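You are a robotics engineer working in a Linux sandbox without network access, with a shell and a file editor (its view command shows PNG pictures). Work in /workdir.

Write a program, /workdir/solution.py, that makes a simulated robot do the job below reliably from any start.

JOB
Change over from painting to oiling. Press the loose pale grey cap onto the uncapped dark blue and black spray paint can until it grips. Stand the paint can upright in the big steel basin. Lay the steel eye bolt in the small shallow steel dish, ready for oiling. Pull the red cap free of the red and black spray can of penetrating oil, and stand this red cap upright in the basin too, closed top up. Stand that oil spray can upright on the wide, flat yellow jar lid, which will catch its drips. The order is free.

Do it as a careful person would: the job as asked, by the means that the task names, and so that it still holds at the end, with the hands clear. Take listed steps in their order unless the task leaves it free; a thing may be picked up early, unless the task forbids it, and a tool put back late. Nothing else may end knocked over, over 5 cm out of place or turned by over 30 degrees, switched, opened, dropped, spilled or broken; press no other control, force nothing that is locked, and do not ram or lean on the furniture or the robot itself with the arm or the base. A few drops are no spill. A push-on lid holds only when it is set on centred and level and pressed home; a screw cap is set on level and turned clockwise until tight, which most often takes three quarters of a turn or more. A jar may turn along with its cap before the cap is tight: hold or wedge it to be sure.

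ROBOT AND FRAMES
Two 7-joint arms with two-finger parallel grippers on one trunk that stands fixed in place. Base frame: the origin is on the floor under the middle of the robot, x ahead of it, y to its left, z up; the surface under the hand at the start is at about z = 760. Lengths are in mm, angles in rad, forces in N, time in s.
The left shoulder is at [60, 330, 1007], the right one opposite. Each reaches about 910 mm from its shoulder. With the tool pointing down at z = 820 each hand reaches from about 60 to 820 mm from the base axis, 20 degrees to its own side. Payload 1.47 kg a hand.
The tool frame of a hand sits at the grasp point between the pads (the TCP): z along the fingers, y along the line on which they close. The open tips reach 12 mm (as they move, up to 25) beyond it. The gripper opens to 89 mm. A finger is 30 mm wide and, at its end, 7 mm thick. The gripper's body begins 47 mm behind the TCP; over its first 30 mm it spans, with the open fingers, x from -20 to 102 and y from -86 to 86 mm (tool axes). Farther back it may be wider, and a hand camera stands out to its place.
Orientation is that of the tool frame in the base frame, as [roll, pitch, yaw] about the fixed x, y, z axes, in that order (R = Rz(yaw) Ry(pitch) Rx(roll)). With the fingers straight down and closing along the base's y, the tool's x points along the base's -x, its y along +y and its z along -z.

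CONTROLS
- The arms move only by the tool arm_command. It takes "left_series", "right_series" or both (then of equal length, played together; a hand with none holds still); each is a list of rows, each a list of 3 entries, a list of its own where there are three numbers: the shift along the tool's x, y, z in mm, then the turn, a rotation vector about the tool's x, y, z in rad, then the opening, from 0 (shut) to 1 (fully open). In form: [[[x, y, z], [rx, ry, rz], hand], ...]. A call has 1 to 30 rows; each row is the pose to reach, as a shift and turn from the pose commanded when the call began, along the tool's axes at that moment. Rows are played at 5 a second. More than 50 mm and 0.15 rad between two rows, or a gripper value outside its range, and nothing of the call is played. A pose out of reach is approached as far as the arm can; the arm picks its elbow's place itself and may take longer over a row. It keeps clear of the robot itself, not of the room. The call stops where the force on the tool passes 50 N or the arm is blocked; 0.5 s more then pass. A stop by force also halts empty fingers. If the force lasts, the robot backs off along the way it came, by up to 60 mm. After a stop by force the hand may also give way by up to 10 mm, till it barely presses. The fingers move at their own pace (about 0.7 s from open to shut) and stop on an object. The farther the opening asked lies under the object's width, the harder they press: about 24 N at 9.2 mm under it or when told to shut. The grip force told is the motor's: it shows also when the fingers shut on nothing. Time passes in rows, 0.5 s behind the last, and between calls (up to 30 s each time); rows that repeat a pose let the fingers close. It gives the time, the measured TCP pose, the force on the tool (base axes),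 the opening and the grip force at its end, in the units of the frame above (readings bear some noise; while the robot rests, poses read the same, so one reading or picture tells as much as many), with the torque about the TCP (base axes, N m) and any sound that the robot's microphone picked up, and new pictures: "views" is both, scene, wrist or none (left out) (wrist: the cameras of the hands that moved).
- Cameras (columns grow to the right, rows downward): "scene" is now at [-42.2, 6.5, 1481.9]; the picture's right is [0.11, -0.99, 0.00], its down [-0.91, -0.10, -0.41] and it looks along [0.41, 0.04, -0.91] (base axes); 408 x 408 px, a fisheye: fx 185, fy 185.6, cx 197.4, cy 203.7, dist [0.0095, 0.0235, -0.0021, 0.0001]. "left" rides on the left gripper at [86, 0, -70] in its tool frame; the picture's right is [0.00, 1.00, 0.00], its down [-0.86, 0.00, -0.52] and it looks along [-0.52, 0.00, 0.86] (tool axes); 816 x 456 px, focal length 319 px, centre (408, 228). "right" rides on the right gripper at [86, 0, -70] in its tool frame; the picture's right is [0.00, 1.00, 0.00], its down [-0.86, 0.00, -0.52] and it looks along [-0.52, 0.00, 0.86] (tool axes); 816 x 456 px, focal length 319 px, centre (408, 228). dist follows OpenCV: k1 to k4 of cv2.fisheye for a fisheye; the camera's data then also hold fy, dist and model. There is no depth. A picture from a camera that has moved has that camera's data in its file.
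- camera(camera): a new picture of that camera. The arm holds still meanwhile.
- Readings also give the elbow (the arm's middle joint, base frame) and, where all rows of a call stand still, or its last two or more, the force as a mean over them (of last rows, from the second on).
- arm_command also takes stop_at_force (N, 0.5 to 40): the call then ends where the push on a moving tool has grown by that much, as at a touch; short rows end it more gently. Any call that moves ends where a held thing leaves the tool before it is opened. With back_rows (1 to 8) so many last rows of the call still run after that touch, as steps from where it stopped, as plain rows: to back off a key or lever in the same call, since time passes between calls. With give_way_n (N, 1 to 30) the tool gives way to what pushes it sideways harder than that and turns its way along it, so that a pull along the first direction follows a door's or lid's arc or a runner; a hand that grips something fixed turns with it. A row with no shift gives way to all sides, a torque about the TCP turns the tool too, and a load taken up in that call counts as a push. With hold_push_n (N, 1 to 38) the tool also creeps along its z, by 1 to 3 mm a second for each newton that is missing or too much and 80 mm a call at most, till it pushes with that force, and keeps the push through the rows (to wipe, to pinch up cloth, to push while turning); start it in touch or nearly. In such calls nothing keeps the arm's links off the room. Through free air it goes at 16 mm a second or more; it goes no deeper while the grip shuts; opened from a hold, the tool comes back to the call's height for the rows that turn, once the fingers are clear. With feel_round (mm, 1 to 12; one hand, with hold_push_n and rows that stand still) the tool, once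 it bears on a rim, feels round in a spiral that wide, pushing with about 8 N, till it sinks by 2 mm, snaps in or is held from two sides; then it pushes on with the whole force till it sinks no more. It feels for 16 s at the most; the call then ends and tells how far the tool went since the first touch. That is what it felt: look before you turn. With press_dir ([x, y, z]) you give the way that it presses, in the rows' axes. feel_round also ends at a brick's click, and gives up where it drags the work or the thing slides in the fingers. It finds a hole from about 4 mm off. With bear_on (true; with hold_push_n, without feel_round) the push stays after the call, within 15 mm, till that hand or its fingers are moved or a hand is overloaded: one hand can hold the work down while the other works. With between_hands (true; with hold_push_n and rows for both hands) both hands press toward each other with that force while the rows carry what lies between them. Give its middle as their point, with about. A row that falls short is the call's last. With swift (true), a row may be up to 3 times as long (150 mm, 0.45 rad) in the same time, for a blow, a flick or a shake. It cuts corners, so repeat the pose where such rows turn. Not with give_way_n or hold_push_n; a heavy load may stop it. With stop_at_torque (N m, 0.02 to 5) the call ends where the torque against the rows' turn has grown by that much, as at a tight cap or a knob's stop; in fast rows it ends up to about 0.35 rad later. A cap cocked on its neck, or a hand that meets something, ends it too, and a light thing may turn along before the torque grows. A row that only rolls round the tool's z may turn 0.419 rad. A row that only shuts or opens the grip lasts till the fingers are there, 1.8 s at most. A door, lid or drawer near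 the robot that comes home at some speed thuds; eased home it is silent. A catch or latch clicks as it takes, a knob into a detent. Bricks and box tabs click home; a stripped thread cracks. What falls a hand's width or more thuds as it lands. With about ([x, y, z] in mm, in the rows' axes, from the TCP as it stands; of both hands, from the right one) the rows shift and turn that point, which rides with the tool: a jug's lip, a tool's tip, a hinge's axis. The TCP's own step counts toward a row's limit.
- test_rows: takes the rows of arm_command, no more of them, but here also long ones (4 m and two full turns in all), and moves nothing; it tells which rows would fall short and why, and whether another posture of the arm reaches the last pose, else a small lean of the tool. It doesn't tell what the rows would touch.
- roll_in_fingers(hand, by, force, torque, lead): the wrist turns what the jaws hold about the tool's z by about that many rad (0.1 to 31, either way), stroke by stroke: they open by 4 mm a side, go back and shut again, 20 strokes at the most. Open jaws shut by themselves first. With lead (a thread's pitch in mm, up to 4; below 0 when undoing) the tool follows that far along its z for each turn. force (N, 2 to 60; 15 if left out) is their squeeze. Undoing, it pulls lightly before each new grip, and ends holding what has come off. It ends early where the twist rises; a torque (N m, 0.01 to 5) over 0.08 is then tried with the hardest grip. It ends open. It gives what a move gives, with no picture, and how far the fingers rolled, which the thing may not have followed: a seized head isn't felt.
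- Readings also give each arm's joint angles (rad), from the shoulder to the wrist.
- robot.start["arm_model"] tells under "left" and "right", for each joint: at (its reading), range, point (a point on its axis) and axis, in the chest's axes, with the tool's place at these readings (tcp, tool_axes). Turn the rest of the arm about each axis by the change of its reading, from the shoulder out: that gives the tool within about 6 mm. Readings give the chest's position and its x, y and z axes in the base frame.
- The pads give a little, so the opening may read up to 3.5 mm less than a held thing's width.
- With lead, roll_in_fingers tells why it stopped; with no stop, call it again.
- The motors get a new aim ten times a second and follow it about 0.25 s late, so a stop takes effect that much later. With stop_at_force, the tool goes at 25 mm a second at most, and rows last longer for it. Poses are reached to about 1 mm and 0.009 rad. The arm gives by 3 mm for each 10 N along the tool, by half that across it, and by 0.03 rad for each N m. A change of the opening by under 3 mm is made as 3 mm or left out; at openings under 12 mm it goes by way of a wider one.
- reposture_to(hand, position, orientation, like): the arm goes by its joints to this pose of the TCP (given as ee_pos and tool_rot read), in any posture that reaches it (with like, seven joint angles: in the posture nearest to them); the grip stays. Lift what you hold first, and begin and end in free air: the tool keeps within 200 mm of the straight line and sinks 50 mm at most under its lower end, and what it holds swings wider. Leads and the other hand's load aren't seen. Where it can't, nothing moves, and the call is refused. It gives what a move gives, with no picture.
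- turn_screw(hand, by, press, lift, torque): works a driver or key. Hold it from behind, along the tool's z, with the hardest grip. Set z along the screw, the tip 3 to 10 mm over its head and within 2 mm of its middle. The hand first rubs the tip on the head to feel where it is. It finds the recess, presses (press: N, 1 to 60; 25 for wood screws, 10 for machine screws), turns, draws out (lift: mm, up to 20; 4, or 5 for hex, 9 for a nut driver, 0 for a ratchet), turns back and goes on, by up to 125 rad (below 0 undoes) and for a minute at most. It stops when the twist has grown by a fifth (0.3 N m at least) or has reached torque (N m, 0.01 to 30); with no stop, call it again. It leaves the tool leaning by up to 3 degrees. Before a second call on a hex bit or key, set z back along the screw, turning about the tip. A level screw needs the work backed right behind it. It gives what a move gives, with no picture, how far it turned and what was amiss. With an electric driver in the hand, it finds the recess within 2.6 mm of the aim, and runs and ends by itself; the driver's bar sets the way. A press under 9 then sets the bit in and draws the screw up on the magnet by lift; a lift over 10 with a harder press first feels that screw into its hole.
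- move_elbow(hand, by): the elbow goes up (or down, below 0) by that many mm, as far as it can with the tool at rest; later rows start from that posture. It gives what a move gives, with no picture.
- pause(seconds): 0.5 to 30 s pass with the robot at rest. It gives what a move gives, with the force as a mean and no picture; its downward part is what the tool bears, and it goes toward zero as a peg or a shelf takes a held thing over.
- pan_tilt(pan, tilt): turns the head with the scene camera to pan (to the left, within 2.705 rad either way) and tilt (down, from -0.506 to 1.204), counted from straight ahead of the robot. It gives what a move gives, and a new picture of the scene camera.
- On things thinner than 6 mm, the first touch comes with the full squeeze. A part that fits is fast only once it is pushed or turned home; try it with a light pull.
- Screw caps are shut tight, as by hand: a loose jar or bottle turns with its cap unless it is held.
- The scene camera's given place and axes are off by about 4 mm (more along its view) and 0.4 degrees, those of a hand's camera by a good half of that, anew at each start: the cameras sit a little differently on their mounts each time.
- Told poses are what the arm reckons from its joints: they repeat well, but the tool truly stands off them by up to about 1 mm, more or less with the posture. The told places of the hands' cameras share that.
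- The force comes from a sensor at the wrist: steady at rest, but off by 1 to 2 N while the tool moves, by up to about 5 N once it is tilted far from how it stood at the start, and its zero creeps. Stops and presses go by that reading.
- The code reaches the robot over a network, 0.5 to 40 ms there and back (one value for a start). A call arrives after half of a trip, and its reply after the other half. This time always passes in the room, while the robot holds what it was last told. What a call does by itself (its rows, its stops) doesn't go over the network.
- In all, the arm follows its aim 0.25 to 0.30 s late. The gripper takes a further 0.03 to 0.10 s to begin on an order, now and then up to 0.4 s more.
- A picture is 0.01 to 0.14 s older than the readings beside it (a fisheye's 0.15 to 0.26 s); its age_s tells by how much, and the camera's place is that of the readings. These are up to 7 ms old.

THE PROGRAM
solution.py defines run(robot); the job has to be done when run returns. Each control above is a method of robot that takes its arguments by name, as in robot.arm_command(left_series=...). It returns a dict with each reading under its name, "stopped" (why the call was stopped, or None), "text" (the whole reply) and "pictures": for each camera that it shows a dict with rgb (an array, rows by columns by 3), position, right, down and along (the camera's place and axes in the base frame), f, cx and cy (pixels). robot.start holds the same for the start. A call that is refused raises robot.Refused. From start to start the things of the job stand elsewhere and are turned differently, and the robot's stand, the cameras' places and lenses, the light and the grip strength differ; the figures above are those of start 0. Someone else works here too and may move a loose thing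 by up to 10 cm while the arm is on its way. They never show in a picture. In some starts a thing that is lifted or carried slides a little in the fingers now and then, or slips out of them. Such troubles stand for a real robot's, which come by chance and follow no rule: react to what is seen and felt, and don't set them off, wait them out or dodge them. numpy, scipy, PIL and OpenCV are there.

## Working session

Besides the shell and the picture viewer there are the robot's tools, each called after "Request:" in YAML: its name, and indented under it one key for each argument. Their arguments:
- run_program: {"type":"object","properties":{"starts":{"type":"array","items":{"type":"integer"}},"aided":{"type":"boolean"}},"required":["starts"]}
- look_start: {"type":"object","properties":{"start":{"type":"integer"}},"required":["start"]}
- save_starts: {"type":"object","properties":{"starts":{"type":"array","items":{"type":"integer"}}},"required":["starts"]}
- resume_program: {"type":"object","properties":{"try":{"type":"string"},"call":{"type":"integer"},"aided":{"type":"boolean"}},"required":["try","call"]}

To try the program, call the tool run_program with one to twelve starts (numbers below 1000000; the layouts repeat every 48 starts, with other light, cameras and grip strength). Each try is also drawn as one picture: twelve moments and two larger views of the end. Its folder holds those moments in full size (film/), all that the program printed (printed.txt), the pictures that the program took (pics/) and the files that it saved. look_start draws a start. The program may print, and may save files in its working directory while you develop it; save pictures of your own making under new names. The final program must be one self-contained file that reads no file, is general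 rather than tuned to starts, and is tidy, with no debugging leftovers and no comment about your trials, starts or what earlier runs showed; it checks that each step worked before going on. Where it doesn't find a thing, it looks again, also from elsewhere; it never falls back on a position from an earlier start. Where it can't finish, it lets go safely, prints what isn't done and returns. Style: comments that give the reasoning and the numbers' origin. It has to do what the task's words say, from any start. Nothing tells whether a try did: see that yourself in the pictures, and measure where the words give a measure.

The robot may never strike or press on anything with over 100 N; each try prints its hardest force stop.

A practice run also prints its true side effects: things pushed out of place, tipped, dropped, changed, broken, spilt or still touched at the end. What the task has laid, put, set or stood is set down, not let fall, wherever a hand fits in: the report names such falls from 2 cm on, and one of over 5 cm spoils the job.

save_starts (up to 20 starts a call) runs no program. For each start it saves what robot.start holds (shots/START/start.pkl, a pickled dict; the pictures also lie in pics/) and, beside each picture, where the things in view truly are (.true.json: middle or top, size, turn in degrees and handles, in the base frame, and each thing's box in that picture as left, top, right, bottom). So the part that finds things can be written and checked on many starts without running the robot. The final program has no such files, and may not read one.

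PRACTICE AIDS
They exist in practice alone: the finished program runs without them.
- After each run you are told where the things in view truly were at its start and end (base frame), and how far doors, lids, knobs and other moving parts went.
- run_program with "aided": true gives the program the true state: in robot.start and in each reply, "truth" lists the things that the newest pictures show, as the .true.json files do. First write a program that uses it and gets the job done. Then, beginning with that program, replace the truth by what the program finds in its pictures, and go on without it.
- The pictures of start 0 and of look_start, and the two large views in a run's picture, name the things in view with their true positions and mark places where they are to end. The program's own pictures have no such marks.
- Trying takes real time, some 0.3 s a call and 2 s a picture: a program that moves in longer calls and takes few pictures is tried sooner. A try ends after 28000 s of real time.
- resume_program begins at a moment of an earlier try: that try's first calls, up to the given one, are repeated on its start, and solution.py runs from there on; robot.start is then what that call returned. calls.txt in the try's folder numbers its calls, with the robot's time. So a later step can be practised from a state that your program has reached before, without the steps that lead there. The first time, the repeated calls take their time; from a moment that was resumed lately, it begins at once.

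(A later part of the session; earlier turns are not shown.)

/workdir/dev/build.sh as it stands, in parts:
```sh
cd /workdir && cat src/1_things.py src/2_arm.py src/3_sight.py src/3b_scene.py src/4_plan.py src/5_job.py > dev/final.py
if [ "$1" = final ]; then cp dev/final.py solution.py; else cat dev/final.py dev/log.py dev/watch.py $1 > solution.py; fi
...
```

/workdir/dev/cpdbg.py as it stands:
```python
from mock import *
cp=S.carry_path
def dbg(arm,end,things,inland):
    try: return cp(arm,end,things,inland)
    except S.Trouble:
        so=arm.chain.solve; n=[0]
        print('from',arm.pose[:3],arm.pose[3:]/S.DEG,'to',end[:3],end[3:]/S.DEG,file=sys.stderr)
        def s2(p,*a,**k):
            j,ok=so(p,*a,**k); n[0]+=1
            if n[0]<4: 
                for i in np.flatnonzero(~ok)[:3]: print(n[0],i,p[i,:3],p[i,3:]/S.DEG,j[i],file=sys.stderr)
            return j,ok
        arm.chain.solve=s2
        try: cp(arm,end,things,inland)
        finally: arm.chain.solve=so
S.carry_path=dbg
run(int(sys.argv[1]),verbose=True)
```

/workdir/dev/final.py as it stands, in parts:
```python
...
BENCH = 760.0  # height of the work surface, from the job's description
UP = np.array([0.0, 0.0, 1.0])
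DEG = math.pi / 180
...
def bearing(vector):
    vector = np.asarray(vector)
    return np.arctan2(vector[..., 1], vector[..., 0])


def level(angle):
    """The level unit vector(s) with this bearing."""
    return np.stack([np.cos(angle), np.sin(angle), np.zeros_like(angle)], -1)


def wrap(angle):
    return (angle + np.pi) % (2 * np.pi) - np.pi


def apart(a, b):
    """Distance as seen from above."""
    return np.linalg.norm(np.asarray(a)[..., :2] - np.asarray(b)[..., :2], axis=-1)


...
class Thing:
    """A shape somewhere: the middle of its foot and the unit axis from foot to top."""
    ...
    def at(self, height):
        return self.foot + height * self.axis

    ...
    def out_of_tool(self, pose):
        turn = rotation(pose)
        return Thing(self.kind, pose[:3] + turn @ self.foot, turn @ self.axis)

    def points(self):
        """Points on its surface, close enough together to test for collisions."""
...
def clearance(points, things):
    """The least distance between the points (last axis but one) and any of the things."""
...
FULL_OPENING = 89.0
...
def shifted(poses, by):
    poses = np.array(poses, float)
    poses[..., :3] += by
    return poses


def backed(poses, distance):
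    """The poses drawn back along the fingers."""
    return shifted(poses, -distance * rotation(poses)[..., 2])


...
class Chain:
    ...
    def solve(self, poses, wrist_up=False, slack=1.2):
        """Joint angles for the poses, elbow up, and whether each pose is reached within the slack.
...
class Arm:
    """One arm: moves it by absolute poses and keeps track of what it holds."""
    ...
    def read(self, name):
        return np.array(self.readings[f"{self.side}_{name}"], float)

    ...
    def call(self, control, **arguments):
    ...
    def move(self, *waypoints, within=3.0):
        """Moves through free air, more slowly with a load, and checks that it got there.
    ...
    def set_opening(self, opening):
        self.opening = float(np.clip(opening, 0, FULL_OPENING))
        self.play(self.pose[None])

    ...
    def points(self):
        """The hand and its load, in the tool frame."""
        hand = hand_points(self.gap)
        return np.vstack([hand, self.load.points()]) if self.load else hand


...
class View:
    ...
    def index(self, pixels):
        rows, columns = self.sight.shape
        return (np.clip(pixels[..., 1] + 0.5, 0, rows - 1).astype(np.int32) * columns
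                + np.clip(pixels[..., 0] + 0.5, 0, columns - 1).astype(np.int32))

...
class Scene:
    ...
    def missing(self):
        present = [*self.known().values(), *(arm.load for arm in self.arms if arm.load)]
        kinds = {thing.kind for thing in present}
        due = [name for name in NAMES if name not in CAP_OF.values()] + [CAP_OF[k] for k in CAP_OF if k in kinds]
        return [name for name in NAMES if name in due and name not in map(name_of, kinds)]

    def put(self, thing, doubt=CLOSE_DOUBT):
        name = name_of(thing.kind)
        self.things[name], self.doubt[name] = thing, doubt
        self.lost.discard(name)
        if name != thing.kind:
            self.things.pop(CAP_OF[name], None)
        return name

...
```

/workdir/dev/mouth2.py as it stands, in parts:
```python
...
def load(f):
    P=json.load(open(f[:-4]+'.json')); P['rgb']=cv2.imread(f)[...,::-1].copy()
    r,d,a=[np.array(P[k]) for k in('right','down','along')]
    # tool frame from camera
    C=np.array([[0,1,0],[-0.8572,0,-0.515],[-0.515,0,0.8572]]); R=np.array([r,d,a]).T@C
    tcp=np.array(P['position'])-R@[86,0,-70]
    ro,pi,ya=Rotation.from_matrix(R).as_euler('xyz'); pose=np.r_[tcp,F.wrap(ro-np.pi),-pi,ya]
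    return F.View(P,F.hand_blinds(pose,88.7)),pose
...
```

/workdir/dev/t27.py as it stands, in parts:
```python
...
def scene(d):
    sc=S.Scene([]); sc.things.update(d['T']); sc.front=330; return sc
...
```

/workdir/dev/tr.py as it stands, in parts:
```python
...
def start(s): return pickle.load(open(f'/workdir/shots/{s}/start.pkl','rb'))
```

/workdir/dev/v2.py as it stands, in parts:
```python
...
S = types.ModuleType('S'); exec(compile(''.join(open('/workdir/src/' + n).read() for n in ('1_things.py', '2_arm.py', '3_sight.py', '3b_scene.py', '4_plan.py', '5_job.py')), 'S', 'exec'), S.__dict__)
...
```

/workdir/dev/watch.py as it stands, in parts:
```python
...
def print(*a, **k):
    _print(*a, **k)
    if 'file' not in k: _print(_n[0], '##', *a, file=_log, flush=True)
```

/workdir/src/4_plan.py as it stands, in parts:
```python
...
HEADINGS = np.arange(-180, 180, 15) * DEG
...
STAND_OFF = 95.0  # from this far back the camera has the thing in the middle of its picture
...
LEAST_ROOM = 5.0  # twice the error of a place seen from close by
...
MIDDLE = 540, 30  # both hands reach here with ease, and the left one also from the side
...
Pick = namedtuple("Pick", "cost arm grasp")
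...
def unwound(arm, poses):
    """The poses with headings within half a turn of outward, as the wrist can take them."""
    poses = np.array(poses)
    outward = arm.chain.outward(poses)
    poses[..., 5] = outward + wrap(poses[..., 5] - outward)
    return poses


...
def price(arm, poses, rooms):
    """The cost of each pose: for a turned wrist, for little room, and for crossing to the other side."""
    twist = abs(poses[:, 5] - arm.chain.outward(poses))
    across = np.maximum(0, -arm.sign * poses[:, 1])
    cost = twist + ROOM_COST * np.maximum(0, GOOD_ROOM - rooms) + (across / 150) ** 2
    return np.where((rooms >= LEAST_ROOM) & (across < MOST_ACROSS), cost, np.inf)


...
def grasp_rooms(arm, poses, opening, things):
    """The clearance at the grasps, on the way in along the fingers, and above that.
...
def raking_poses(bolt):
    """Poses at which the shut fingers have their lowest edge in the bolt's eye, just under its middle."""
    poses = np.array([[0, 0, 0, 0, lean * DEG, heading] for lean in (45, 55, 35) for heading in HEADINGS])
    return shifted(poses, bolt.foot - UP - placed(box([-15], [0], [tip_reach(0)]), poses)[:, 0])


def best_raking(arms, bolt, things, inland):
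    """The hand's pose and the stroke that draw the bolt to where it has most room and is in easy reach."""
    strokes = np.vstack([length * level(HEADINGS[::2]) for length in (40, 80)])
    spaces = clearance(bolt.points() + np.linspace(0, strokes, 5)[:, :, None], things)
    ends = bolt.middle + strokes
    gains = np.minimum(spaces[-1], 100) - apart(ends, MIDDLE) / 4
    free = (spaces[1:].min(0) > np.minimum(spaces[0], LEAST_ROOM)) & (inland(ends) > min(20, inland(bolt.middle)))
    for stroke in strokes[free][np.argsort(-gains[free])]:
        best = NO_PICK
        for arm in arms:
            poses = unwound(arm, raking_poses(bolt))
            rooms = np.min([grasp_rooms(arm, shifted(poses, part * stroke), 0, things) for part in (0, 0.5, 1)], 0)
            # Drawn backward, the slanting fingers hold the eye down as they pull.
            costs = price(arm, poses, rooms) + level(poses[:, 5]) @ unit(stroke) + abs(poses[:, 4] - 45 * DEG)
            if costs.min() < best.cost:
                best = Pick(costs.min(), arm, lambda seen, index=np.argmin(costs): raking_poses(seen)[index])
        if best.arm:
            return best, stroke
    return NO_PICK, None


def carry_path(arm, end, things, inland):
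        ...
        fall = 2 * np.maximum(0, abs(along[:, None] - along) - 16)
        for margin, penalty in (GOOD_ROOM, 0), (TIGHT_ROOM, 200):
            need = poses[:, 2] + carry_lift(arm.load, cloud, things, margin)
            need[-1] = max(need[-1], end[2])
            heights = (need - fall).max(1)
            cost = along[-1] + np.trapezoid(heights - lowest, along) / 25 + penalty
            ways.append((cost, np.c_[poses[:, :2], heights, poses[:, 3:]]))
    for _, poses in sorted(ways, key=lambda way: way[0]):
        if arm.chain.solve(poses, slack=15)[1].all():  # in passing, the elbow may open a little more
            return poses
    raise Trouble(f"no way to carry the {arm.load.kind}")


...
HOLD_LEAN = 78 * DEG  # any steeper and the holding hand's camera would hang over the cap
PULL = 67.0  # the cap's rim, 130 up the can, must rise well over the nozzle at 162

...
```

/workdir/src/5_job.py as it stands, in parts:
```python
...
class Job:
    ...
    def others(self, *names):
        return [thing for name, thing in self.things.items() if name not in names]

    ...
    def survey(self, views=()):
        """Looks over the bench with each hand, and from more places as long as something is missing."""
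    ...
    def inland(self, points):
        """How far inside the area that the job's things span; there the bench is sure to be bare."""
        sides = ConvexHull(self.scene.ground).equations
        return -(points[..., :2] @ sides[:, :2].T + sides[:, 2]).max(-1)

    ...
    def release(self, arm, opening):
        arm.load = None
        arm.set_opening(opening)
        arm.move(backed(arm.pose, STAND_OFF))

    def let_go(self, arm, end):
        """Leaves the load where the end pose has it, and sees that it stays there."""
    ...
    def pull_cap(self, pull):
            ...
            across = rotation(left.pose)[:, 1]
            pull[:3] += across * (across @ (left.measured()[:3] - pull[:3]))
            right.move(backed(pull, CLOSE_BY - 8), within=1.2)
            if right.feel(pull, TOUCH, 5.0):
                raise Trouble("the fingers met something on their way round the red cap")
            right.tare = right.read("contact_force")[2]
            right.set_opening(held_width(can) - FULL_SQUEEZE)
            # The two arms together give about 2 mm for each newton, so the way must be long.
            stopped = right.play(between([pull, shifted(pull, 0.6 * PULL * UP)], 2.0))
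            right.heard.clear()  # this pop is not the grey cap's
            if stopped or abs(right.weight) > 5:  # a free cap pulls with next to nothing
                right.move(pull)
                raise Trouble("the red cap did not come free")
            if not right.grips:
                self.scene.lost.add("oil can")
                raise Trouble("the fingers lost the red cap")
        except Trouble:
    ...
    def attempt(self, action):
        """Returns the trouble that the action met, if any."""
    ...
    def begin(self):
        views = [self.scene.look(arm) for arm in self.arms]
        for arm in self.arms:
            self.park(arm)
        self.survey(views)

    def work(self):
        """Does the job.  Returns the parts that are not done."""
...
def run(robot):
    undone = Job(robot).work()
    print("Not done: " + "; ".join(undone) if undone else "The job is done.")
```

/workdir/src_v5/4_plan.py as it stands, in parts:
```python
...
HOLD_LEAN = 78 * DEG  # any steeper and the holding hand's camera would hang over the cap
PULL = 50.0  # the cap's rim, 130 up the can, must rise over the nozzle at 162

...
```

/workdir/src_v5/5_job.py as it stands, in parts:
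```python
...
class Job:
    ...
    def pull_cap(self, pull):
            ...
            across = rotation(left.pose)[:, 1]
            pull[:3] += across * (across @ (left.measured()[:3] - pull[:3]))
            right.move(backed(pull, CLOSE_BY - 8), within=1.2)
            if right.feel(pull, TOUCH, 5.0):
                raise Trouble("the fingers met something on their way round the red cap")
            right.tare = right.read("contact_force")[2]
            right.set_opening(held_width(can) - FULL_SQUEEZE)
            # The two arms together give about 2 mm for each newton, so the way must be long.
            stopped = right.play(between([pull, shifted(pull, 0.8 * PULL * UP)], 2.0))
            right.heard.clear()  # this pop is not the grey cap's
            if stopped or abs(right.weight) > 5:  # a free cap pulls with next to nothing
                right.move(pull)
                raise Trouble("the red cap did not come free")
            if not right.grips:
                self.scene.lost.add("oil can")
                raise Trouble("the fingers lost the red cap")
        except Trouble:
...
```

```bash
cd /workdir && python - <<'EOF'
p='src/4_plan.py'; s=open(p).read()
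s=s.replace("PULL = 67.0  # the cap's rim, 130 up the can, must rise well over the nozzle at 162","PULL = 50.0  # the cap's rim, 130 up the can, must rise over the nozzle at 162")
s=s.replace('''        if arm.chain.solve(poses, slack=15)[1].all():  # in passing, the elbow may open a little more
''','''        # In passing the elbow may open a little more, and where the load hangs now it is clear already.
        if arm.chain.solve(poses, slack=15)[1][2:].all():
''')
open(p,'w').write(s)
p='src/5_job.py'; s=open(p).read()
s=s.replace("0.6 * PULL * UP","0.8 * PULL * UP")
open(p,'w').write(s)
EOF
cd dev; python cpdbg.py 40
cat > mockbolt.py <<'EOF'
"""Bolt put close beside each other thing, at the end of the job."""
from mock import *
from collections import Counter
def case(a):
    s,k=a
    def prep(j,rng):
        lid=j.things['yellow lid']; b=j.things['basin']
        j.things['oil can']=S.Thing('oil can',lid.at(16)); j.things['paint can']=S.Thing('capped paint can',b.at(5)+[0,39,0]); j.things['red cap']=S.Thing('red cap',b.at(5)-[0,39,0]); del j.things['grey cap']; j.cap_grips=True
        for _ in range(5000):
            o=j.things[['dish','basin','yellow lid'][k%3]]
            t=S.Thing('eye bolt',o.foot+4*S.UP+S.level(rng.uniform(0,6.3))*(o.shape.radius+rng.uniform(15,90)),S.level(rng.uniform(0,6.3)))
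            pts=np.vstack([t.points(),t.foot+16*S.level(np.arange(12)*.52)])
            gap=min((S.apart(pts,x.foot)-x.shape.radius).min() for x in j.others('eye bolt'))
            if 4<gap<35 and j.inland(t.middle)>-20: break
        j.things['eye bolt']=t
        rb=j.rake_bolt
        def rake():
            print('  RAKE'); rb()
        j.rake_bolt=rake
    try: u,t,n,j=run(s,k,0,prep=prep)
    except Exception as e:
        import traceback; return a,['CRASH '+traceback.format_exc()[-400:]],'',[]
    return a,u,t,n
if __name__=='__main__':
    from multiprocessing import Pool
    C=Counter()
    with Pool(2) as P:
        for a,u,t,n in P.imap(case,[(s,k) for k in range(int(sys.argv[1]),int(sys.argv[2])) for s in range(48)]):
            n=[x for x in n if 'begin' not in x]
            C[a[1]%3,t.count('RAKE'),t.count('no hand'),bool(u)]+=1
            if u or n: print(a,u,n)
    for k in sorted(C): print('beside,rakes,nohand,undone',k,C[k])
EOF
time python mockbolt.py 0 3
```

```text
Next: pull the red cap off the oil can
Next: stand the oil can on the yellow lid
Next: set the grey cap on the paint can
Next: stand the paint can in the basin
Next: lay the eye bolt in the dish

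(3, 0) ['lay the eye bolt in the dish'] []
(13, 0) ['lay the eye bolt in the dish'] []
(31, 0) [] ['touch:l:move<approach<rake_bolt:dish']
(0, 1) ['lay the eye bolt in the dish'] []
(21, 1) [] ['touch:l:move<approach<rake_bolt:eye bolt']
(37, 1) ['lay the eye bolt in the dish'] []
(39, 1) [] ['touch:l:move<approach<rake_bolt:eye bolt']
(46, 1) [] ['touch:r:move<approach<rake_bolt:eye bolt']
(24, 2) [] ['touch:l:move<approach<rake_bolt:eye bolt']
(40, 2) [] ['touch:l:move<approach<rake_bolt:dish']
beside,rakes,nohand,undone (0, 0, 0, False) 39
beside,rakes,nohand,undone (0, 1, 0, False) 7
beside,rakes,nohand,undone (0, 8, 15, True) 1
beside,rakes,nohand,undone (0, 14, 13, True) 1
beside,rakes,nohand,undone (1, 0, 0, False) 19
beside,rakes,nohand,undone (1, 1, 0, False) 19
beside,rakes,nohand,undone (1, 2, 0, False) 7
beside,rakes,nohand,undone (1, 3, 0, False) 1
beside,rakes,nohand,undone (1, 15, 15, True) 2
beside,rakes,nohand,undone (2, 0, 0, False) 33
beside,rakes,nohand,undone (2, 1, 0, False) 11
beside,rakes,nohand,undone (2, 2, 0, False) 2
beside,rakes,nohand,undone (2, 2, 2, False) 1
beside,rakes,nohand,undone (2, 3, 0, False) 1
real	2m25.204s
user	4m47.835s
sys	0m0.333s
```

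```bash
cd /workdir/dev; cat > boltdbg.py <<'EOF'
from mockbolt import *
br=S.best_raking; done=[0]
def dbg(arms,bolt,things,inland):
    r=br(arms,bolt,things,inland)
    if r[1] is None and not done[0]:
        done[0]=1
        print('bolt',bolt.foot,S.bearing(bolt.axis)/S.DEG,'inland',inland(bolt.middle),[(t.kind,t.foot[:2].round(),round(float(S.apart(t.foot,bolt.foot)-t.shape.radius))) for t in things if S.apart(t.foot,bolt.foot)-t.shape.radius<120],file=sys.stderr)
        for a in arms:
            p=S.unwound(a,S.raking_poses(bolt)); rm=S.grasp_rooms(a,p,0,things); print(a.side,rm.max(),p[np.argmax(rm)][3:]/S.DEG,np.isfinite(S.price(a,p,rm)).sum(),file=sys.stderr)
        strokes = np.vstack([length * S.level(S.HEADINGS[::2]) for length in (40, 80)])
        spaces = S.clearance(bolt.points() + np.linspace(0, strokes, 5)[:, :, None], things)
        print('space ok',(spaces[1:].min(0) > np.minimum(spaces[0], 5)).astype(int),'\ninland  ',(inland(bolt.middle+strokes) > min(20, inland(bolt.middle))).astype(int),file=sys.stderr)
    return r
S.best_raking=dbg
for a in [(3,0),(13,0),(0,1),(37,1)]:
    done[0]=0; r=case(a); print(a,r[2][:260].replace('\n','|'))
EOF
python boltdbg.py
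```

```text
(3, 0) Next: lay the eye bolt in the dish|  RAKE|Next: lay the eye bolt in the dish|  RAKE|  no hand can do that with the eye bolt|Next: lay the eye bolt in the dish|  RAKE|  no hand can do that with the eye bolt|  RAKE|  no hand can do that with the eye bolt|Next: s
(13, 0) Next: lay the eye bolt in the dish|  RAKE|  no hand can do that with the eye bolt|Next: lay the eye bolt in the dish|  RAKE|  no hand can do that with the eye bolt|  no hand can do that with the eye bolt|Next: lay the eye bolt in the dish|  RAKE|  no hand can 
(0, 1) Next: lay the eye bolt in the dish|  RAKE|  no hand can do that with the eye bolt|Next: lay the eye bolt in the dish|  RAKE|  no hand can do that with the eye bolt|  RAKE|  no hand can do that with the eye bolt|Next: stand the paint can in the basin|Next: lay 
(37, 1) Next: lay the eye bolt in the dish|  RAKE|  no hand can do that with the eye bolt|Next: lay the eye bolt in the dish|  RAKE|  no hand can do that with the eye bolt|  RAKE|  no hand can do that with the eye bolt|Next: stand the paint can in the basin|Next: lay bolt [642.45 361.37 764.  ] 90.00000000000001 inland -4.741357866130329 [('oil can', array([730., 300.]), 74), ('dish', array([550., 346.]), 19), ('yellow lid', array([730., 300.]), 51)]
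left 5.3070949453228025 [  0.  35. -75.] 1
right -1.0 [  0.  45. 180.] 0
space ok [0 0 0 1 1 0 1 1 1 1 0 0 0 0 0 1 0 0 0 1 1 1 0 0] 
inland   [1 1 1 1 1 1 0 0 0 0 0 0 1 1 1 1 1 1 0 0 0 0 0 0]
bolt [515.7  474.51 764.  ] -18.36048355937534 inland -15.906971833849298 [('dish', array([523., 379.]), 21)]
left 8.009772759618931 [ 0. 35.  0.] 8
right -1.0 [  0.  45. 180.] 0
space ok [0 0 0 0 0 0 1 1 1 1 1 1 0 0 0 0 0 0 1 1 1 1 1 1] 
inland   [1 1 1 1 1 1 0 0 0 0 0 0 0 1 1 1 1 1 0 0 0 0 0 0]
bolt [ 672.64 -247.37  764.  ] 95.1442120638763 inland -11.911497047746366 [('capped paint can', array([ 520., -241.]), 120), ('basin', array([ 520., -280.]), 40)]
left 0.0 [  0.  45. -75.] 0
right 0.0 [  0.  45. -90.] 0
space ok [0 0 1 1 1 1 1 1 1 1 1 1 0 0 0 1 1 1 1 1 1 1 1 0] 
inland   [1 1 1 0 0 0 0 0 0 1 1 1 1 1 1 0 0 0 0 0 0 1 1 1]
bolt [ 708.53 -289.34  764.  ] 101.00326829352991 inland -11.13726406902424 [('capped paint can', array([ 570., -241.]), 114), ('basin', array([ 570., -280.]), 23), ('red cap', array([ 570., -319.]), 109)]
left -1.0 [   0.   45. -180.] 0
right 1.177159405912434 [ 0. 35. 75.] 0
space ok [0 0 0 1 1 1 1 1 1 1 0 0 0 0 0 1 1 1 1 1 1 1 0 0] 
inland   [1 1 1 0 0 0 0 0 0 1 1 1 1 1 1 0 0 0 0 0 0 1 1 1]
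```

```bash
cd /workdir && python - <<'EOF'
p='src/4_plan.py'; s=open(p).read()
old=s[s.index("    gains = np.minimum(spaces[-1], 100)"):s.index("    for stroke in strokes[free]")]
new='''    gains = np.minimum(spaces[-1], 100) - apart(ends, MIDDLE) / 4
    free = spaces[1:].min(0) > np.minimum(spaces[0], LEAST_ROOM)
    free &= inland(ends) > min(0, inland(bolt.middle) - 30)  # not far beyond where the bench is known
'''
s=s.replace(old,new)
open(p,'w').write(s)
EOF
cat > dev/scenR2.py <<'EOF'


def run(robot):
    j = Job(robot)
    j.begin()
    rng = np.random.default_rng(int(abs(robot.start['left_ee_pos'][0]) * 10))
    for k in range(7):
        bolt = j.things['eye bolt']; others = j.others('eye bolt')
        for _ in range(200):
            stroke = rng.choice([40, 80]) * level(rng.uniform(0, 6.3))
            if j.inland(bolt.middle + stroke) < 0 or clearance(bolt.points() + np.linspace(0, stroke, 5)[:, None], others).min() < 10: continue
            arm = j.arms[rng.integers(2)]; i = rng.integers(72)
            pose = unwound(arm, raking_poses(bolt))[i][None]
            rooms = np.min([grasp_rooms(arm, shifted(pose, p * stroke), 0, others) for p in (0, .5, 1)], 0)
            if np.isfinite(price(arm, pose, rooms))[0]: break
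        else: break
        pick = Pick(0, arm, lambda seen, i=i: raking_poses(seen)[i])
        globals()['best_raking'] = lambda *a: (pick, stroke)
        before = bolt.foot.copy()
        j.attempt(j.rake_bolt)
        if j.scene.missing(): j.survey()
        print(arm.side, 'lean/head', (pose[0, 4:] / DEG).round(), 'stroke rel', round(wrap(bearing(stroke) - pose[0, 5]) / DEG), 'shank rel', round(wrap(bearing(bolt.axis) - pose[0, 5]) / DEG), stroke[:2], 'went', (j.things['eye bolt'].foot - before)[:2])
EOF
sh dev/build.sh dev/scenR2.py; cd dev; python boltdbg.py 2>&1 | grep "^(" | cut -c1-200
```

```text
(3, 0) Next: lay the eye bolt in the dish|  RAKE|Next: lay the eye bolt in the dish|  RAKE|  no hand can do that with the eye bolt|Next: lay the eye bolt in the dish|  RAKE|  no hand can do that with 
(13, 0) Next: lay the eye bolt in the dish|  RAKE|Next: lay the eye bolt in the dish|  RAKE|Next: lay the eye bolt in the dish|
(0, 1) Next: lay the eye bolt in the dish|  RAKE|  no hand can do that with the eye bolt|Next: lay the eye bolt in the dish|  RAKE|  no hand can do that with the eye bolt|  RAKE|  no hand can do that 
(37, 1) Next: lay the eye bolt in the dish|  RAKE|  no hand can do that with the eye bolt|Next: lay the eye bolt in the dish|  RAKE|  no hand can do that with the eye bolt|  RAKE|  no hand can do that
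```

Request:
run_program:
  starts: [3,20]
  aided: true

```text
start 3: the program ran to its end; ended at 114 s after 73 calls; force stops 0; side effects: none; picture: runs/053_start3/film.png
truly, at the start (base frame, mm): spray can middle [712.0, -92.0, 849.0], turned -150.0 degrees; steel basin middle [620.0, -280.0, 797.0], turned -90.0 degrees; eye bolt middle [599.0, 66.0, 764.0], turned 128.0 degrees; steel parts dish middle [550.0, 346.0, 781.0], turned 57.0 degrees; penetrating oil can middle [703.0, 57.0, 841.0], turned 96.0 degrees; lid middle [703.0, 57.0, 913.0], turned 96.0 degrees; yellow jar lid middle [730.0, 300.0, 768.0], turned -90.0 degrees; lid middle [550.0, -50.0, 786.0], turned -90.0 degrees
truly, at the end (base frame, mm): spray can middle [712.0, -92.0, 849.0], turned -150.0 degrees; steel basin middle [620.0, -280.0, 797.0], turned -90.0 degrees; eye bolt middle [580.0, 19.0, 764.0], turned 97.0 degrees; steel parts dish middle [550.0, 346.0, 781.0], turned 57.0 degrees; penetrating oil can middle [703.0, 57.0, 841.0], turned 96.0 degrees; lid middle [703.0, 57.0, 913.0], turned 96.0 degrees; yellow jar lid middle [730.0, 300.0, 768.0], turned -90.0 degrees; lid middle [550.0, -50.0, 786.0], turned -90.0 degrees; top middle drawer unit drawer middle [700.0, -22.0, 627.0], slid to 0.0 (shut 0.0, open 455.0); brown rag middle [917.0, -51.0, 774.0], its own corners [[850.0, 43.0, 761.0], [846.0, -108.0, 761.0], [964.0, -102.0, 761.0], [997.0, -35.0, 761.0]], 45% lying open; second middle drawer unit drawer middle [700.0, -22.0, 502.0], slid to 0.0 (shut 0.0, open 455.0)
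truly, parts that move: top middle drawer unit drawer slides from 0 (shut) to 455 (open) mm: 0 at the start, 0 to 0 on the way, 0 at the end; second middle drawer unit drawer slides from 0 (shut) to 455 (open) mm: 0 at the start, 0 to 0 on the way, 0 at the end; blue pliers handle turns from 0 (shut) to 32 (open) degrees: 0 at the start, 0 to 0 on the way, 0 at the end; third middle drawer unit drawer slides from 0 (shut) to 455 (open) mm: 0 at the start, 0 to 0 on the way, 0 at the end
left lean/head [35. 15.] stroke rel -175 shank rel 115 [-37.5 -14. ] went [-39.5 -12.9]
  the eye bolt has moved
left lean/head [ 35. -30.] stroke rel -29 shank rel 141 [ 41.7 -68.3] went [  8.9 -21.2]
right lean/head [ 35. -45.] stroke rel 17 shank rel 157 [ 35.3 -18.8] went [ 36.6 -15.8]
right lean/head [ 35. -45.] stroke rel -134 shank rel 157 [-40.   -0.9] went [-39.   -1.5]

start 20: the program ran to its end; ended at 190 s after 120 calls; force stops 0; side effects: none; picture: runs/053_start20/film.png
truly, at the start (base frame, mm): spray can middle [511.0, 98.0, 849.0], turned -113.0 degrees; steel basin middle [620.0, -230.0, 797.0], turned -90.0 degrees; eye bolt middle [531.0, 236.0, 764.0], turned -97.0 degrees; steel parts dish middle [572.0, 624.0, 781.0], turned -94.0 degrees; penetrating oil can middle [885.0, 163.0, 841.0], turned 22.0 degrees; lid middle [885.0, 163.0, 913.0], turned 22.0 degrees; yellow jar lid middle [730.0, 350.0, 768.0], turned -90.0 degrees; lid middle [550.0, 0.0, 786.0], turned -90.0 degrees
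truly, at the end (base frame, mm): spray can middle [511.0, 98.0, 849.0], turned -113.0 degrees; steel basin middle [620.0, -230.0, 797.0], turned -90.0 degrees; eye bolt middle [547.0, 319.0, 764.0], turned -101.0 degrees; steel parts dish middle [572.0, 624.0, 781.0], turned -94.0 degrees; penetrating oil can middle [885.0, 163.0, 841.0], turned 22.0 degrees; lid middle [885.0, 163.0, 913.0], turned 22.0 degrees; yellow jar lid middle [730.0, 350.0, 768.0], turned -90.0 degrees; lid middle [550.0, 0.0, 786.0], turned -90.0 degrees
truly, parts that move: top middle drawer unit drawer slides from 0 (shut) to 455 (open) mm: 0 at the start, 0 to 0 on the way, 0 at the end; second middle drawer unit drawer slides from 0 (shut) to 455 (open) mm: 0 at the start, 0 to 0 on the way, 0 at the end; top left drawer unit drawer slides from 0 (shut) to 455 (open) mm: 0 at the start, 0 to 0 on the way, 0 at the end
left lean/head [ 35. 150.] stroke rel 135 shank rel 112 [ 10.  -38.7] went [ 10.2 -40.1]
  the eye bolt has moved
left lean/head [  45. -105.] stroke rel -157 shank rel -1 [-5.5 39.6] went [ 1.9 59.5]
left lean/head [45. 30.] stroke rel 48 shank rel -134 [ 8.4 39.1] went [ 3.6 34.5]
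left lean/head [ 55. -90.] stroke rel 7 shank rel -11 [  4.6 -39.7] went [  2.3 -32.7]
left lean/head [ 35. -30.] stroke rel 26 shank rel -74 [39.9 -3.1] went [36.4 -4.1]
  the fingers met something on their way round the eye bolt
left lean/head [ 55. -90.] stroke rel 74 shank rel -30 [ 76.9 -21.9] went [-1.2  1.1]
left lean/head [ 45. -15.] stroke rel 137 shank rel -105 [-42.3  67.9] went [-39.6  65.4]
```

```bash
cd /workdir && python - <<'EOF'
p='src/5_job.py'; s=open(p).read()
s=s.replace('''        arm.move(backed(arm.pose, STAND_OFF))
        arm.set_opening(FULL_OPENING)
        self.scene.put(Thing("eye bolt"''','''        arm.move(shifted(arm.pose, 10 * UP), backed(arm.pose, STAND_OFF))
        arm.set_opening(FULL_OPENING)
        self.scene.put(Thing("eye bolt"''')
open(p,'w').write(s)
EOF
cat > dev/scenS.py <<'EOF'


_play = Arm.play; _done = set(); _J = []
def _slack(arm, why):
    print('  SLACK', why, arm.load.out_of_tool(arm.pose).foot)
    row = lambda o: [[0, 0, 0], [0, 0, 0], o / FULL_OPENING]
    arm.call('arm_command', **{arm.side + '_series': [row(69)] * 2})
    arm.call('arm_command', **{arm.side + '_series': [row(arm.opening)] * 3})
def _splay(self, poses, **o):
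    fn = _sys._getframe(1).f_code.co_name, _sys._getframe(2).f_code.co_name
    kind = self.load and self.load.kind
    if kind and kind not in _done:
        j = _J[0]
        feet = np.array([self.load.out_of_tool(p).foot for p in poses])
        if fn[0] == 'carry' and kind in ('oil can', 'capped paint can'):
            t, d = (j.things['yellow lid'], 66) if kind == 'oil can' else (j.things['basin'], 118)
            hit = np.flatnonzero(apart(feet, t.foot) < d)
            if len(hit):
                _done.add(kind); _play(self, poses[:hit[0] + 1], **o); _slack(self, kind)
                return 'stopped'
        if fn == ('move', 'take') and kind == 'grey cap':
            _done.add(kind); _play(self, shifted(self.pose, GREY * UP)[None]); _slack(self, kind)
        if fn == ('move', 'carry') and kind == 'red cap' and feet[:, 2].min() < BENCH + 45:
            i = np.argmax(feet[:, 2] < BENCH + 45); _done.add(kind)
            _play(self, poses[:i + 1]); _play(self, shifted(self.pose, -11 * UP)[None]); _slack(self, kind); poses = poses[i:]
    return _play(self, poses, **o)
Arm.play = _splay
def run(robot):
    global GREY
    GREY = [20, 33][int(robot.start['left_ee_pos'][0]) % 2]
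    _J.append(Job(robot))
    print(_J[0].work())
EOF
sh dev/build.sh dev/scenS.py
```

```text
(no output)
```

Request:
run_program:
  starts: [7,12,30]
  aided: true

```text
start 7: the program ran to its end; ended at 581 s after 345 calls; force stops 0; side effects: none; picture: runs/054_start7/film.png
truly, at the start (base frame, mm): spray can middle [789.0, -145.0, 849.0], turned -100.0 degrees; steel basin middle [620.0, -330.0, 797.0], turned -90.0 degrees; eye bolt middle [513.0, 119.0, 764.0], turned 101.0 degrees; steel parts dish middle [519.0, 352.0, 781.0], turned -113.0 degrees; penetrating oil can middle [750.0, 57.0, 841.0], turned 30.0 degrees; lid middle [750.0, 57.0, 913.0], turned 30.0 degrees; yellow jar lid middle [730.0, 250.0, 768.0], turned -90.0 degrees; lid middle [550.0, -100.0, 786.0], turned -90.0 degrees
truly, at the end (base frame, mm): spray can middle [672.0, -29.0, 849.0], turned -100.0 degrees; steel basin middle [620.0, -330.0, 797.0], turned -90.0 degrees; eye bolt middle [521.0, 351.0, 778.0], turned -180.0 degrees; steel parts dish middle [519.0, 352.0, 781.0], turned -113.0 degrees; penetrating oil can middle [725.0, 260.0, 857.0], turned 25.0 degrees; lid middle [663.0, -319.0, 787.0], turned -17.0 degrees; yellow jar lid middle [728.0, 259.0, 768.0], turned -89.0 degrees
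truly, parts that move: top middle drawer unit drawer slides from 0 (shut) to 455 (open) mm: 0 at the start, 0 to 0 on the way, 0 at the end; green motor shaft turns from 0 (shut) to 360 (open) degrees: -0 at the start, -0 to -0 on the way, -0 at the end; second middle drawer unit drawer slides from 0 (shut) to 455 (open) mm: 0 at the start, 0 to 0 on the way, 0 at the end; blue pliers handle turns from 0 (shut) to 32 (open) degrees: 0 at the start, 0 to 0 on the way, 0 at the end; red pliers handle turns from 0 (shut) to 32 (open) degrees: -0 at the start, -0 to -0 on the way, -0 at the end; parts case latch turns from 0 (shut) to 90 (open) degrees: -0 at the start, -0 to -0 on the way, -0 at the end; third middle drawer unit drawer slides from 0 (shut) to 455 (open) mm: 0 at the start, 0 to 0 on the way, 0 at the end; top left drawer unit drawer slides from 0 (shut) to 455 (open) mm: 0 at the start, 0 to 0 on the way, 0 at the end
Next: pull the red cap off the oil can
  SLACK red cap [659.6 -88.5 792.8]
Next: stand the oil can on the yellow lid
  SLACK oil can [736.7 193.2 799.2]
  the oil can slipped from the fingers
Next: stand the oil can up again
Next: stand the oil can up again
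Next: stand the oil can on the yellow lid
  the oil can has moved
Next: pull the red cap off the oil can
  the oil can has moved
Next: stand the oil can on the yellow lid
  the oil can has moved
Next: pull the red cap off the oil can
  the oil can is not where it was
Next: stand the oil can on the yellow lid
  the oil can has moved
Next: pull the red cap off the oil can
  the oil can has moved
Next: stand the oil can on the yellow lid
Next: set the grey cap on the paint can
  SLACK grey cap [ 548.8 -100.3  793.2]
Next: set the grey cap on the paint can
  the grey cap slipped from the fingers
Next: stand the grey cap up again
  no hand can do that with the grey cap
Next: lay the eye bolt in the dish
  the fingers missed the eye bolt
Next: lay the eye bolt in the dish
Next: stand the grey cap up again
  no hand can do that with the grey cap
  no hand can do that with the grey cap
Next: stand the grey cap up again
  no hand can do that with the grey cap
  no hand can do that with the grey cap
Next: stand the grey cap up again
  no hand can do that with the grey cap
  no hand can do that with the grey cap
Next: stand the grey cap up again
  no hand can do that with the grey cap
  no hand can do that with the grey cap
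Next: stand the grey cap up again
  no hand can do that with the grey cap
  no hand can do that with the grey cap
Next: stand the grey cap up again
  no hand can do that with the grey cap
  no hand can do that with the grey cap
Next: stand the grey cap up again
  no hand can do that with the grey cap
  no hand can do that with the grey cap
['stand the grey cap up again', 'set the grey cap on the paint can', 'press the grey cap home', 'stand the paint can in the basin']

start 12: the program ran to its end; ended at 353 s after 228 calls; force stops 0; side effects: none; picture: runs/054_start12/film.png
truly, at the start (base frame, mm): spray can middle [665.0, -9.0, 849.0], turned -15.0 degrees; steel basin middle [520.0, -280.0, 797.0], turned -90.0 degrees; eye bolt middle [512.0, 62.0, 764.0], turned 46.0 degrees; steel parts dish middle [412.0, 333.0, 781.0], turned -61.0 degrees; penetrating oil can middle [635.0, 109.0, 841.0], turned -171.0 degrees; lid middle [635.0, 109.0, 913.0], turned -171.0 degrees; yellow jar lid middle [630.0, 300.0, 768.0], turned -90.0 degrees; lid middle [450.0, -50.0, 786.0], turned -90.0 degrees
truly, at the end (base frame, mm): spray can middle [495.0, -288.0, 853.0], turned -37.0 degrees; steel basin middle [533.0, -300.0, 797.0], turned -95.0 degrees; eye bolt middle [411.0, 334.0, 778.0], turned 0.0 degrees; steel parts dish middle [412.0, 333.0, 781.0], turned -61.0 degrees; penetrating oil can middle [629.0, 295.0, 857.0], turned -169.0 degrees; lid middle [567.0, -321.0, 796.0], turned 53.0 degrees; yellow jar lid middle [630.0, 300.0, 768.0], turned -90.0 degrees; lid middle [495.0, -288.0, 937.0], turned -117.0 degrees; parts case latch middle [557.0, 766.0, 810.0], turned to -0.0 degrees (shut 0.0, open 90.0)
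truly, parts that move: parts case latch turns from 0 (shut) to 90 (open) degrees: -0 at the start, -0 to -0 on the way, -0 at the end; top middle drawer unit drawer slides from 0 (shut) to 455 (open) mm: 0 at the start, 0 to 0 on the way, 0 at the end; green motor shaft turns from 0 (shut) to 360 (open) degrees: -0 at the start, -0 to -0 on the way, -0 at the end; second middle drawer unit drawer slides from 0 (shut) to 455 (open) mm: 0 at the start, 0 to 0 on the way, 0 at the end; blue pliers handle turns from 0 (shut) to 32 (open) degrees: 0 at the start, 0 to 0 on the way, 0 at the end; red pliers handle turns from 0 (shut) to 32 (open) degrees: -0 at the start, -0 to -0 on the way, -0 at the end; third middle drawer unit drawer slides from 0 (shut) to 455 (open) mm: 0 at the start, 0 to 0 on the way, 0 at the end
Next: pull the red cap off the oil can
  SLACK red cap [549.1 -31.1 791. ]
Next: stand the oil can on the yellow lid
  SLACK oil can [630.2 244.9 799.1]
Next: set the grey cap on the paint can
  SLACK grey cap [448.3 -50.6 793. ]
Next: stand the paint can in the basin
  SLACK capped paint can [ 504.2 -162.3  863. ]
  the capped paint can slipped from the fingers
Next: stand the paint can up again
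Next: press the grey cap home
Next: stand the paint can in the basin
Next: lay the eye bolt in the dish
[]

start 30: the program ran to its end; ended at 442 s after 280 calls; force stops 0; side effects: jar/cap was pushed out of place; picture: runs/054_start30/film.png
truly, at the start (base frame, mm): spray can middle [619.0, 0.0, 849.0], turned -73.0 degrees; steel basin middle [570.0, -230.0, 797.0], turned -90.0 degrees; eye bolt middle [507.0, 126.0, 764.0], turned -17.0 degrees; steel parts dish middle [468.0, 405.0, 781.0], turned 2.0 degrees; penetrating oil can middle [664.0, 169.0, 841.0], turned 1.0 degrees; lid middle [664.0, 169.0, 913.0], turned 1.0 degrees; yellow jar lid middle [680.0, 350.0, 768.0], turned -90.0 degrees; lid middle [500.0, 0.0, 786.0], turned -90.0 degrees
truly, at the end (base frame, mm): spray can middle [526.0, -240.0, 853.0], turned 177.0 degrees; steel basin middle [563.0, -239.0, 797.0], turned -93.0 degrees; eye bolt middle [471.0, 404.0, 778.0], turned 0.0 degrees; steel parts dish middle [468.0, 405.0, 781.0], turned 2.0 degrees; penetrating oil can middle [707.0, 444.0, 857.0], turned 8.0 degrees; lid middle [605.0, -241.0, 787.0], turned 43.0 degrees; yellow jar lid middle [706.0, 445.0, 768.0], turned -96.0 degrees; lid middle [526.0, -240.0, 937.0], turned 145.0 degrees
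truly, parts that move: top middle drawer unit drawer slides from 0 (shut) to 455 (open) mm: 0 at the start, 0 to 0 on the way, 0 at the end; green motor shaft turns from 0 (shut) to 360 (open) degrees: -0 at the start, -0 to -0 on the way, -0 at the end; second middle drawer unit drawer slides from 0 (shut) to 455 (open) mm: 0 at the start, 0 to 0 on the way, 0 at the end; blue pliers handle turns from 0 (shut) to 32 (open) degrees: 0 at the start, 0 to 0 on the way, 0 at the end; red pliers handle turns from 0 (shut) to 32 (open) degrees: -0 at the start, -0 to -0 on the way, -0 at the end; parts case latch turns from 0 (shut) to 90 (open) degrees: -0 at the start, -0 to -0 on the way, -0 at the end; top left drawer unit drawer slides from 0 (shut) to 455 (open) mm: 0 at the start, 0 to 0 on the way, 0 at the end; third middle drawer unit drawer slides from 0 (shut) to 455 (open) mm: 0 at the start, 0 to 0 on the way, 0 at the end
Next: pull the red cap off the oil can
Next: stand the oil can on the yellow lid
  SLACK oil can [672.7 285.9 799. ]
  the oil can slipped from the fingers
Next: stand the oil can on the yellow lid
Next: set the grey cap on the paint can
  SLACK grey cap [499.4  -2.  779.5]
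Next: stand the paint can in the basin
  SLACK capped paint can [ 531.7 -132.3  863.1]
  the capped paint can slipped from the fingers
Next: stand the paint can up again
  the paint can has moved
Next: stand the paint can up again
  no hand can do that with the paint can
Next: lay the eye bolt in the dish
  the paint can has moved
Next: lay the eye bolt in the dish
Next: stand the paint can up again
Next: press the grey cap home
Next: stand the paint can in the basin
Next: stand the paint can in the basin
[]
```

```bash
cd /workdir && grep -n "##" runs/054_start7/log.txt | cut -c1-80 | head -24; awk '/SLACK grey/{p=1} p{print; n++} n>46{exit}' runs/054_start7/log.txt | cut -c1-215
```

```text
24:12 ## Next: pull the red cap off the oil can
60:40 ##   SLACK red cap [659.6 -88.5 792.8]
82:56 ## Next: stand the oil can on the yellow lid
100:70 ##   SLACK oil can [736.7 193.2 799.2]
104:73 ##   the oil can slipped from the fingers
140:97 ## Next: stand the oil can up again
172:121 ## Next: stand the oil can up again
197:140 ## Next: stand the oil can on the yellow lid
212:150 ##   the oil can has moved
213:150 ## Next: pull the red cap off the oil can
219:153 ##   the oil can has moved
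229:159 ## Next: stand the oil can on the yellow lid
246:171 ##   the oil can has moved
247:171 ## Next: pull the red cap off the oil can
252:174 ##   the oil can is not where it was
263:180 ## Next: stand the oil can on the yellow lid
279:191 ##   the oil can has moved
280:191 ## Next: pull the red cap off the oil can
286:194 ##   the oil can has moved
296:200 ## Next: stand the oil can on the yellow lid
327:223 ## Next: set the grey cap on the paint can
346:237 ##   SLACK grey cap [ 548.8 -100.3  793.2]
388:269 ## Next: set the grey cap on the paint can
408:284 ##   the grey cap slipped from the fingers
237 ##   SLACK grey cap [ 548.8 -100.3  793.2]
238 t398.3 r arm_co 2 _slack<_splay<move<take<cap_paint_can [ 549.5 -100.3  823.5] [-0. 20. 30.] F [ 0.9  0.1 -0.1] gap 68.5 0.1 grey cap  
239 t399.6 r arm_co 3 _slack<_splay<move<take<cap_paint_can [ 549.5 -100.4  823.5] [-0. 20. 30.] F [ 0.9  0.  -0.1] gap 65.1 21.9 grey cap  
240 t400.8 r arm_co 3 _splay<move<take<cap_paint_can [ 549.4 -100.8  832.5] [-0. 20. 30.] F [ 0.8 -0.2 -0.2] gap 64.8 22.3 grey cap  
241 t402.9 r arm_co 7 _splay<move<carry<bring [551.5 -31.  831.8] [-0. 20. 30.] F [ 0.9 -0.3 -0.3] gap 64.8 22.0 grey cap  
242 t402.9 r camera 0 look<_wlook<bring<set_down<<lambda> [551.5 -31.  831.8] [-0. 20. 30.] F [ 0.9 -0.3 -0.3] gap 64.8 22.0 grey cap  
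242 V066 cpu0.1 eye b=0.57/1.0 | ERR eye bolt:1 LOAD [  8.5   0.3 -25.1] tilt 0.0 
243 t404.0 r arm_co 1 _splay<move<lower<set_down [551.1 -30.1 832.2] [-0. 20. 30.] F [ 0.9  0.  -0.2] gap 64.8 22.1 grey cap  
244 t405.6 r arm_co 7 _splay<feel<lower<set_down [551.7 -29.8 817.9] [-0. 20. 30.] F [ 0.8 -0.5  0.8] gap 64.8 22.0 grey cap  stopped in row 5 (right hand): the force on the tool changed by as much as was asked; the
245 t406.7 r arm_co 20 _splay<feel<lower<set_down [551.2 -29.8 817.9] [-0. 20. 30.] F [ 1.2 -0.1  0.6] gap 64.8 22.4 grey cap  stopped in row 3 (right hand): the force on the tool changed by as much as was asked; th
246 t406.7 r camera 0 look<_wlook<set_down<<lambda><attempt [551.2 -29.8 817.9] [-0. 20. 30.] F [ 1.2 -0.1  0.6] gap 64.8 22.4 grey cap  
246 V067 cpu0.1 eye b=0.65/0.9 | ERR eye bolt:1 LOAD [  8.4   0.  -25.3] tilt 0.1 
247 t407.8 r arm_co 1 _splay<set_opening<release<let_go [551.2 -29.8 817.8] [-0. 20. 30.] F [ 1.  -0.1  0.1] gap 80.0 0.0 -  
248 t409.1 r arm_co 3 _splay<move<release<let_go [523.4 -45.6 906.9] [-0. 20. 30.] F [ 0.9  0.1 -0.3] gap 80.0 0.1 -  
249 t409.1 r camera 0 look<_wlook<look<let_go<set_down [523.4 -45.6 906.9] [-0. 20. 30.] F [ 0.9  0.1 -0.3] gap 80.0 0.1 -  
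249 V068 cpu0.1 grey =0.66/1.0 eye b=0.50/1.0 | ERR eye bolt:1 grey cap:1 
250 t413.0 r arm_co 10 _splay<move<travel<approach [ 759.6 -153.6 1003.1] [-0. 20. 15.] F [ 0.8 -0.3 -0.3] gap 88.7 0.0 -  
251 t413.9 r arm_co 1 _splay<move<approach<grip [ 759.7 -152.9  988. ] [-0. 20. 15.] F [ 0.8 -0.3 -0.3] gap 88.7 0.1 -  
252 t413.9 r camera 0 look<_wlook<look<approach<grip [ 759.7 -152.9  988. ] [-0. 20. 15.] F [ 0.8 -0.3 -0.3] gap 88.7 0.1 -  
252 V069 cpu0.2 basin=0.64/0.4 yello=0.61/0.5 paint=0.55/1.0 red c=0.65/0.3 eye b=0.48/1.0 | ERR basin:3 yellow lid:2 paint can:1 eye bolt:1 red cap:2 
253 t415.0 r arm_co 1 _splay<move<approach<grip [ 768.7 -150.3  954.6] [-0. 20. 15.] F [ 0.6 -0.4 -0.6] gap 88.7 0.0 -  
254 t415.0 r camera 0 look<_wlook<look<approach<grip [ 768.7 -150.3  954.6] [-0. 20. 15.] F [ 0.6 -0.4 -0.6] gap 88.7 0.0 -  
254 V070 cpu0.2 paint=0.67/1.0 red c=0.63/0.3 eye b=0.46/1.0 | ERR paint can:2 eye bolt:1 red cap:2 
255 t416.1 r arm_co 1 _splay<move<approach<grip [ 771.7 -150.3  947.2] [-0. 20. 15.] F [ 0.9 -0.1  0. ] gap 88.7 0.0 -  
256 t416.9 r arm_co 1 _splay<move<approach<grip [ 770.5 -150.5  949.4] [ 0. 20. 15.] F [0.7 0.  0. ] gap 88.7 0.0 -  
257 t419.6 r arm_co 11 _splay<feel<approach<grip [ 787.6 -145.5  900.4] [ 0. 20. 15.] F [ 0.6 -0.1  0.1] gap 88.7 0.1 -  
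258 t419.6 r camera 0 look<_wlook<look<approach<grip [ 787.6 -145.5  900.4] [ 0. 20. 15.] F [ 0.6 -0.1  0.1] gap 88.7 0.1 -  
258 V071 cpu0.1 paint=0.43/1.0 | ERR paint can:2 
259 t420.9 r arm_co 1 _splay<set_opening<grip<take [ 787.9 -145.6  900.4] [ 0. 20. 15.] F [0.6 0.5 0. ] gap 65.7 22.0 -  
260 t421.8 r arm_co 1 _splay<move<take<transfer [ 787.5 -145.8  914.6] [ 0. 20. 15.] F [ 0.6 -0.4 -4.2] gap 65.7 22.0 paint can  
261 t429.3 r arm_co 13 _splay<carry<bring<set_down [670.4 -29.3 916.3] [ 0. 20. 15.] F [ 0.8  0.  -4.1] gap 65.7 22.0 paint can  
262 t429.3 r camera 0 look<_wlook<bring<set_down<transfer [670.4 -29.3 916.3] [ 0. 20. 15.] F [ 0.8  0.  -4.1] gap 65.7 22.0 paint can  
262 V072 cpu0.3 yello=0.59/0.6 red c=0.51/0.4 eye b=0.28/0.6 | ERR yellow lid:2 eye bolt:1 red cap:2 LOAD [-1.8 -0.  -1.1] tilt 0.2 
263 t430.4 r arm_co 1 _splay<move<lower<set_down [670.6 -29.4 916.3] [ 0. 20. 15.] F [ 0.7 -0.2 -3.9] gap 65.7 22.1 paint can  
264 t431.4 r arm_co 2 _splay<feel<lower<set_down [669.9 -29.4 911. ] [ 0. 20. 15.] F [ 0.8  0.  -4. ] gap 65.7 21.4 paint can  
265 t433.5 r arm_co 11 _splay<feel<lower<set_down [670.4 -29.6 900.6] [ 0. 20. 15.] F [ 1.2 -0.1 -2.5] gap 65.7 22.1 paint can  stopped in row 8 (right hand): the force on the tool changed by as much as was asked; t
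266 t433.5 r camera 0 look<_wlook<set_down<transfer<bring_nearer [670.4 -29.6 900.6] [ 0. 20. 15.] F [ 1.2 -0.1 -2.5] gap 65.7 22.1 paint can  
266 V073 cpu0.1 yello=0.55/0.5 red c=0.46/0.2 eye b=0.43/0.4 | ERR yellow lid:2 eye bolt:1 LOAD [-1.5  0.3 -1.3] tilt 0.4 
267 t434.8 r arm_co 1 _splay<set_opening<release<let_go [670.5 -29.5 900.8] [ 0. 20. 15.] F [ 0.9  0.  -0.2] gap 80.0 0.0 -  
268 t436.1 r arm_co 3 _splay<move<release<let_go [639.  -38.3 990.2] [ 0. 20. 15.] F [ 0.8 -0.1 -0.1] gap 80.0 0.1 -  
269 t436.1 r camera 0 look<_wlook<look<let_go<set_down [639.  -38.3 990.2] [ 0. 20. 15.] F [ 0.8 -0.1 -0.1] gap 80.0 0.1 -  
269 V074 cpu0.3 basin=0.76/0.4 dish=0.45/0.3 yello=0.66/0.6 oil c=0.44/0.2 paint=0.57/1.0 red c=0.62/0.8 grey =0.74/0.8 eye b=0.16/0.5 | ERR basin:3 dish:4 yellow lid:2 red cap:2 grey cap:1 paint can:1 
269 ## Next: set the grey cap on the paint can
270 t438.8 r arm_co 5 _splay<move<park<travel [ 639.   -37.  1140.2] [ 0. 30. 15.] F [ 1.4 -0.3 -0.4] gap 88.7 0.0 -  
271 t441.6 r repost 0 reposture<park<travel<approach<grip [ 420.3 -520.3 1140.7] [ 0. 30.  0.] F [0.8 0.2 0. ] gap 88.7 0.1 -  
272 t445.1 l arm_co 14 _splay<move<travel<approach [527.   -6.4 999.1] [  0.  20. -45.] F [0.3 0.3 0.6] gap 88.7 0.0 -  
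273 t445.1 l camera 0 look<_wlook<look<approach<grip [527.   -6.4 999.1] [  0.  20. -45.] F [0.3 0.3 0.6] gap 88.7 0.0 -  
```

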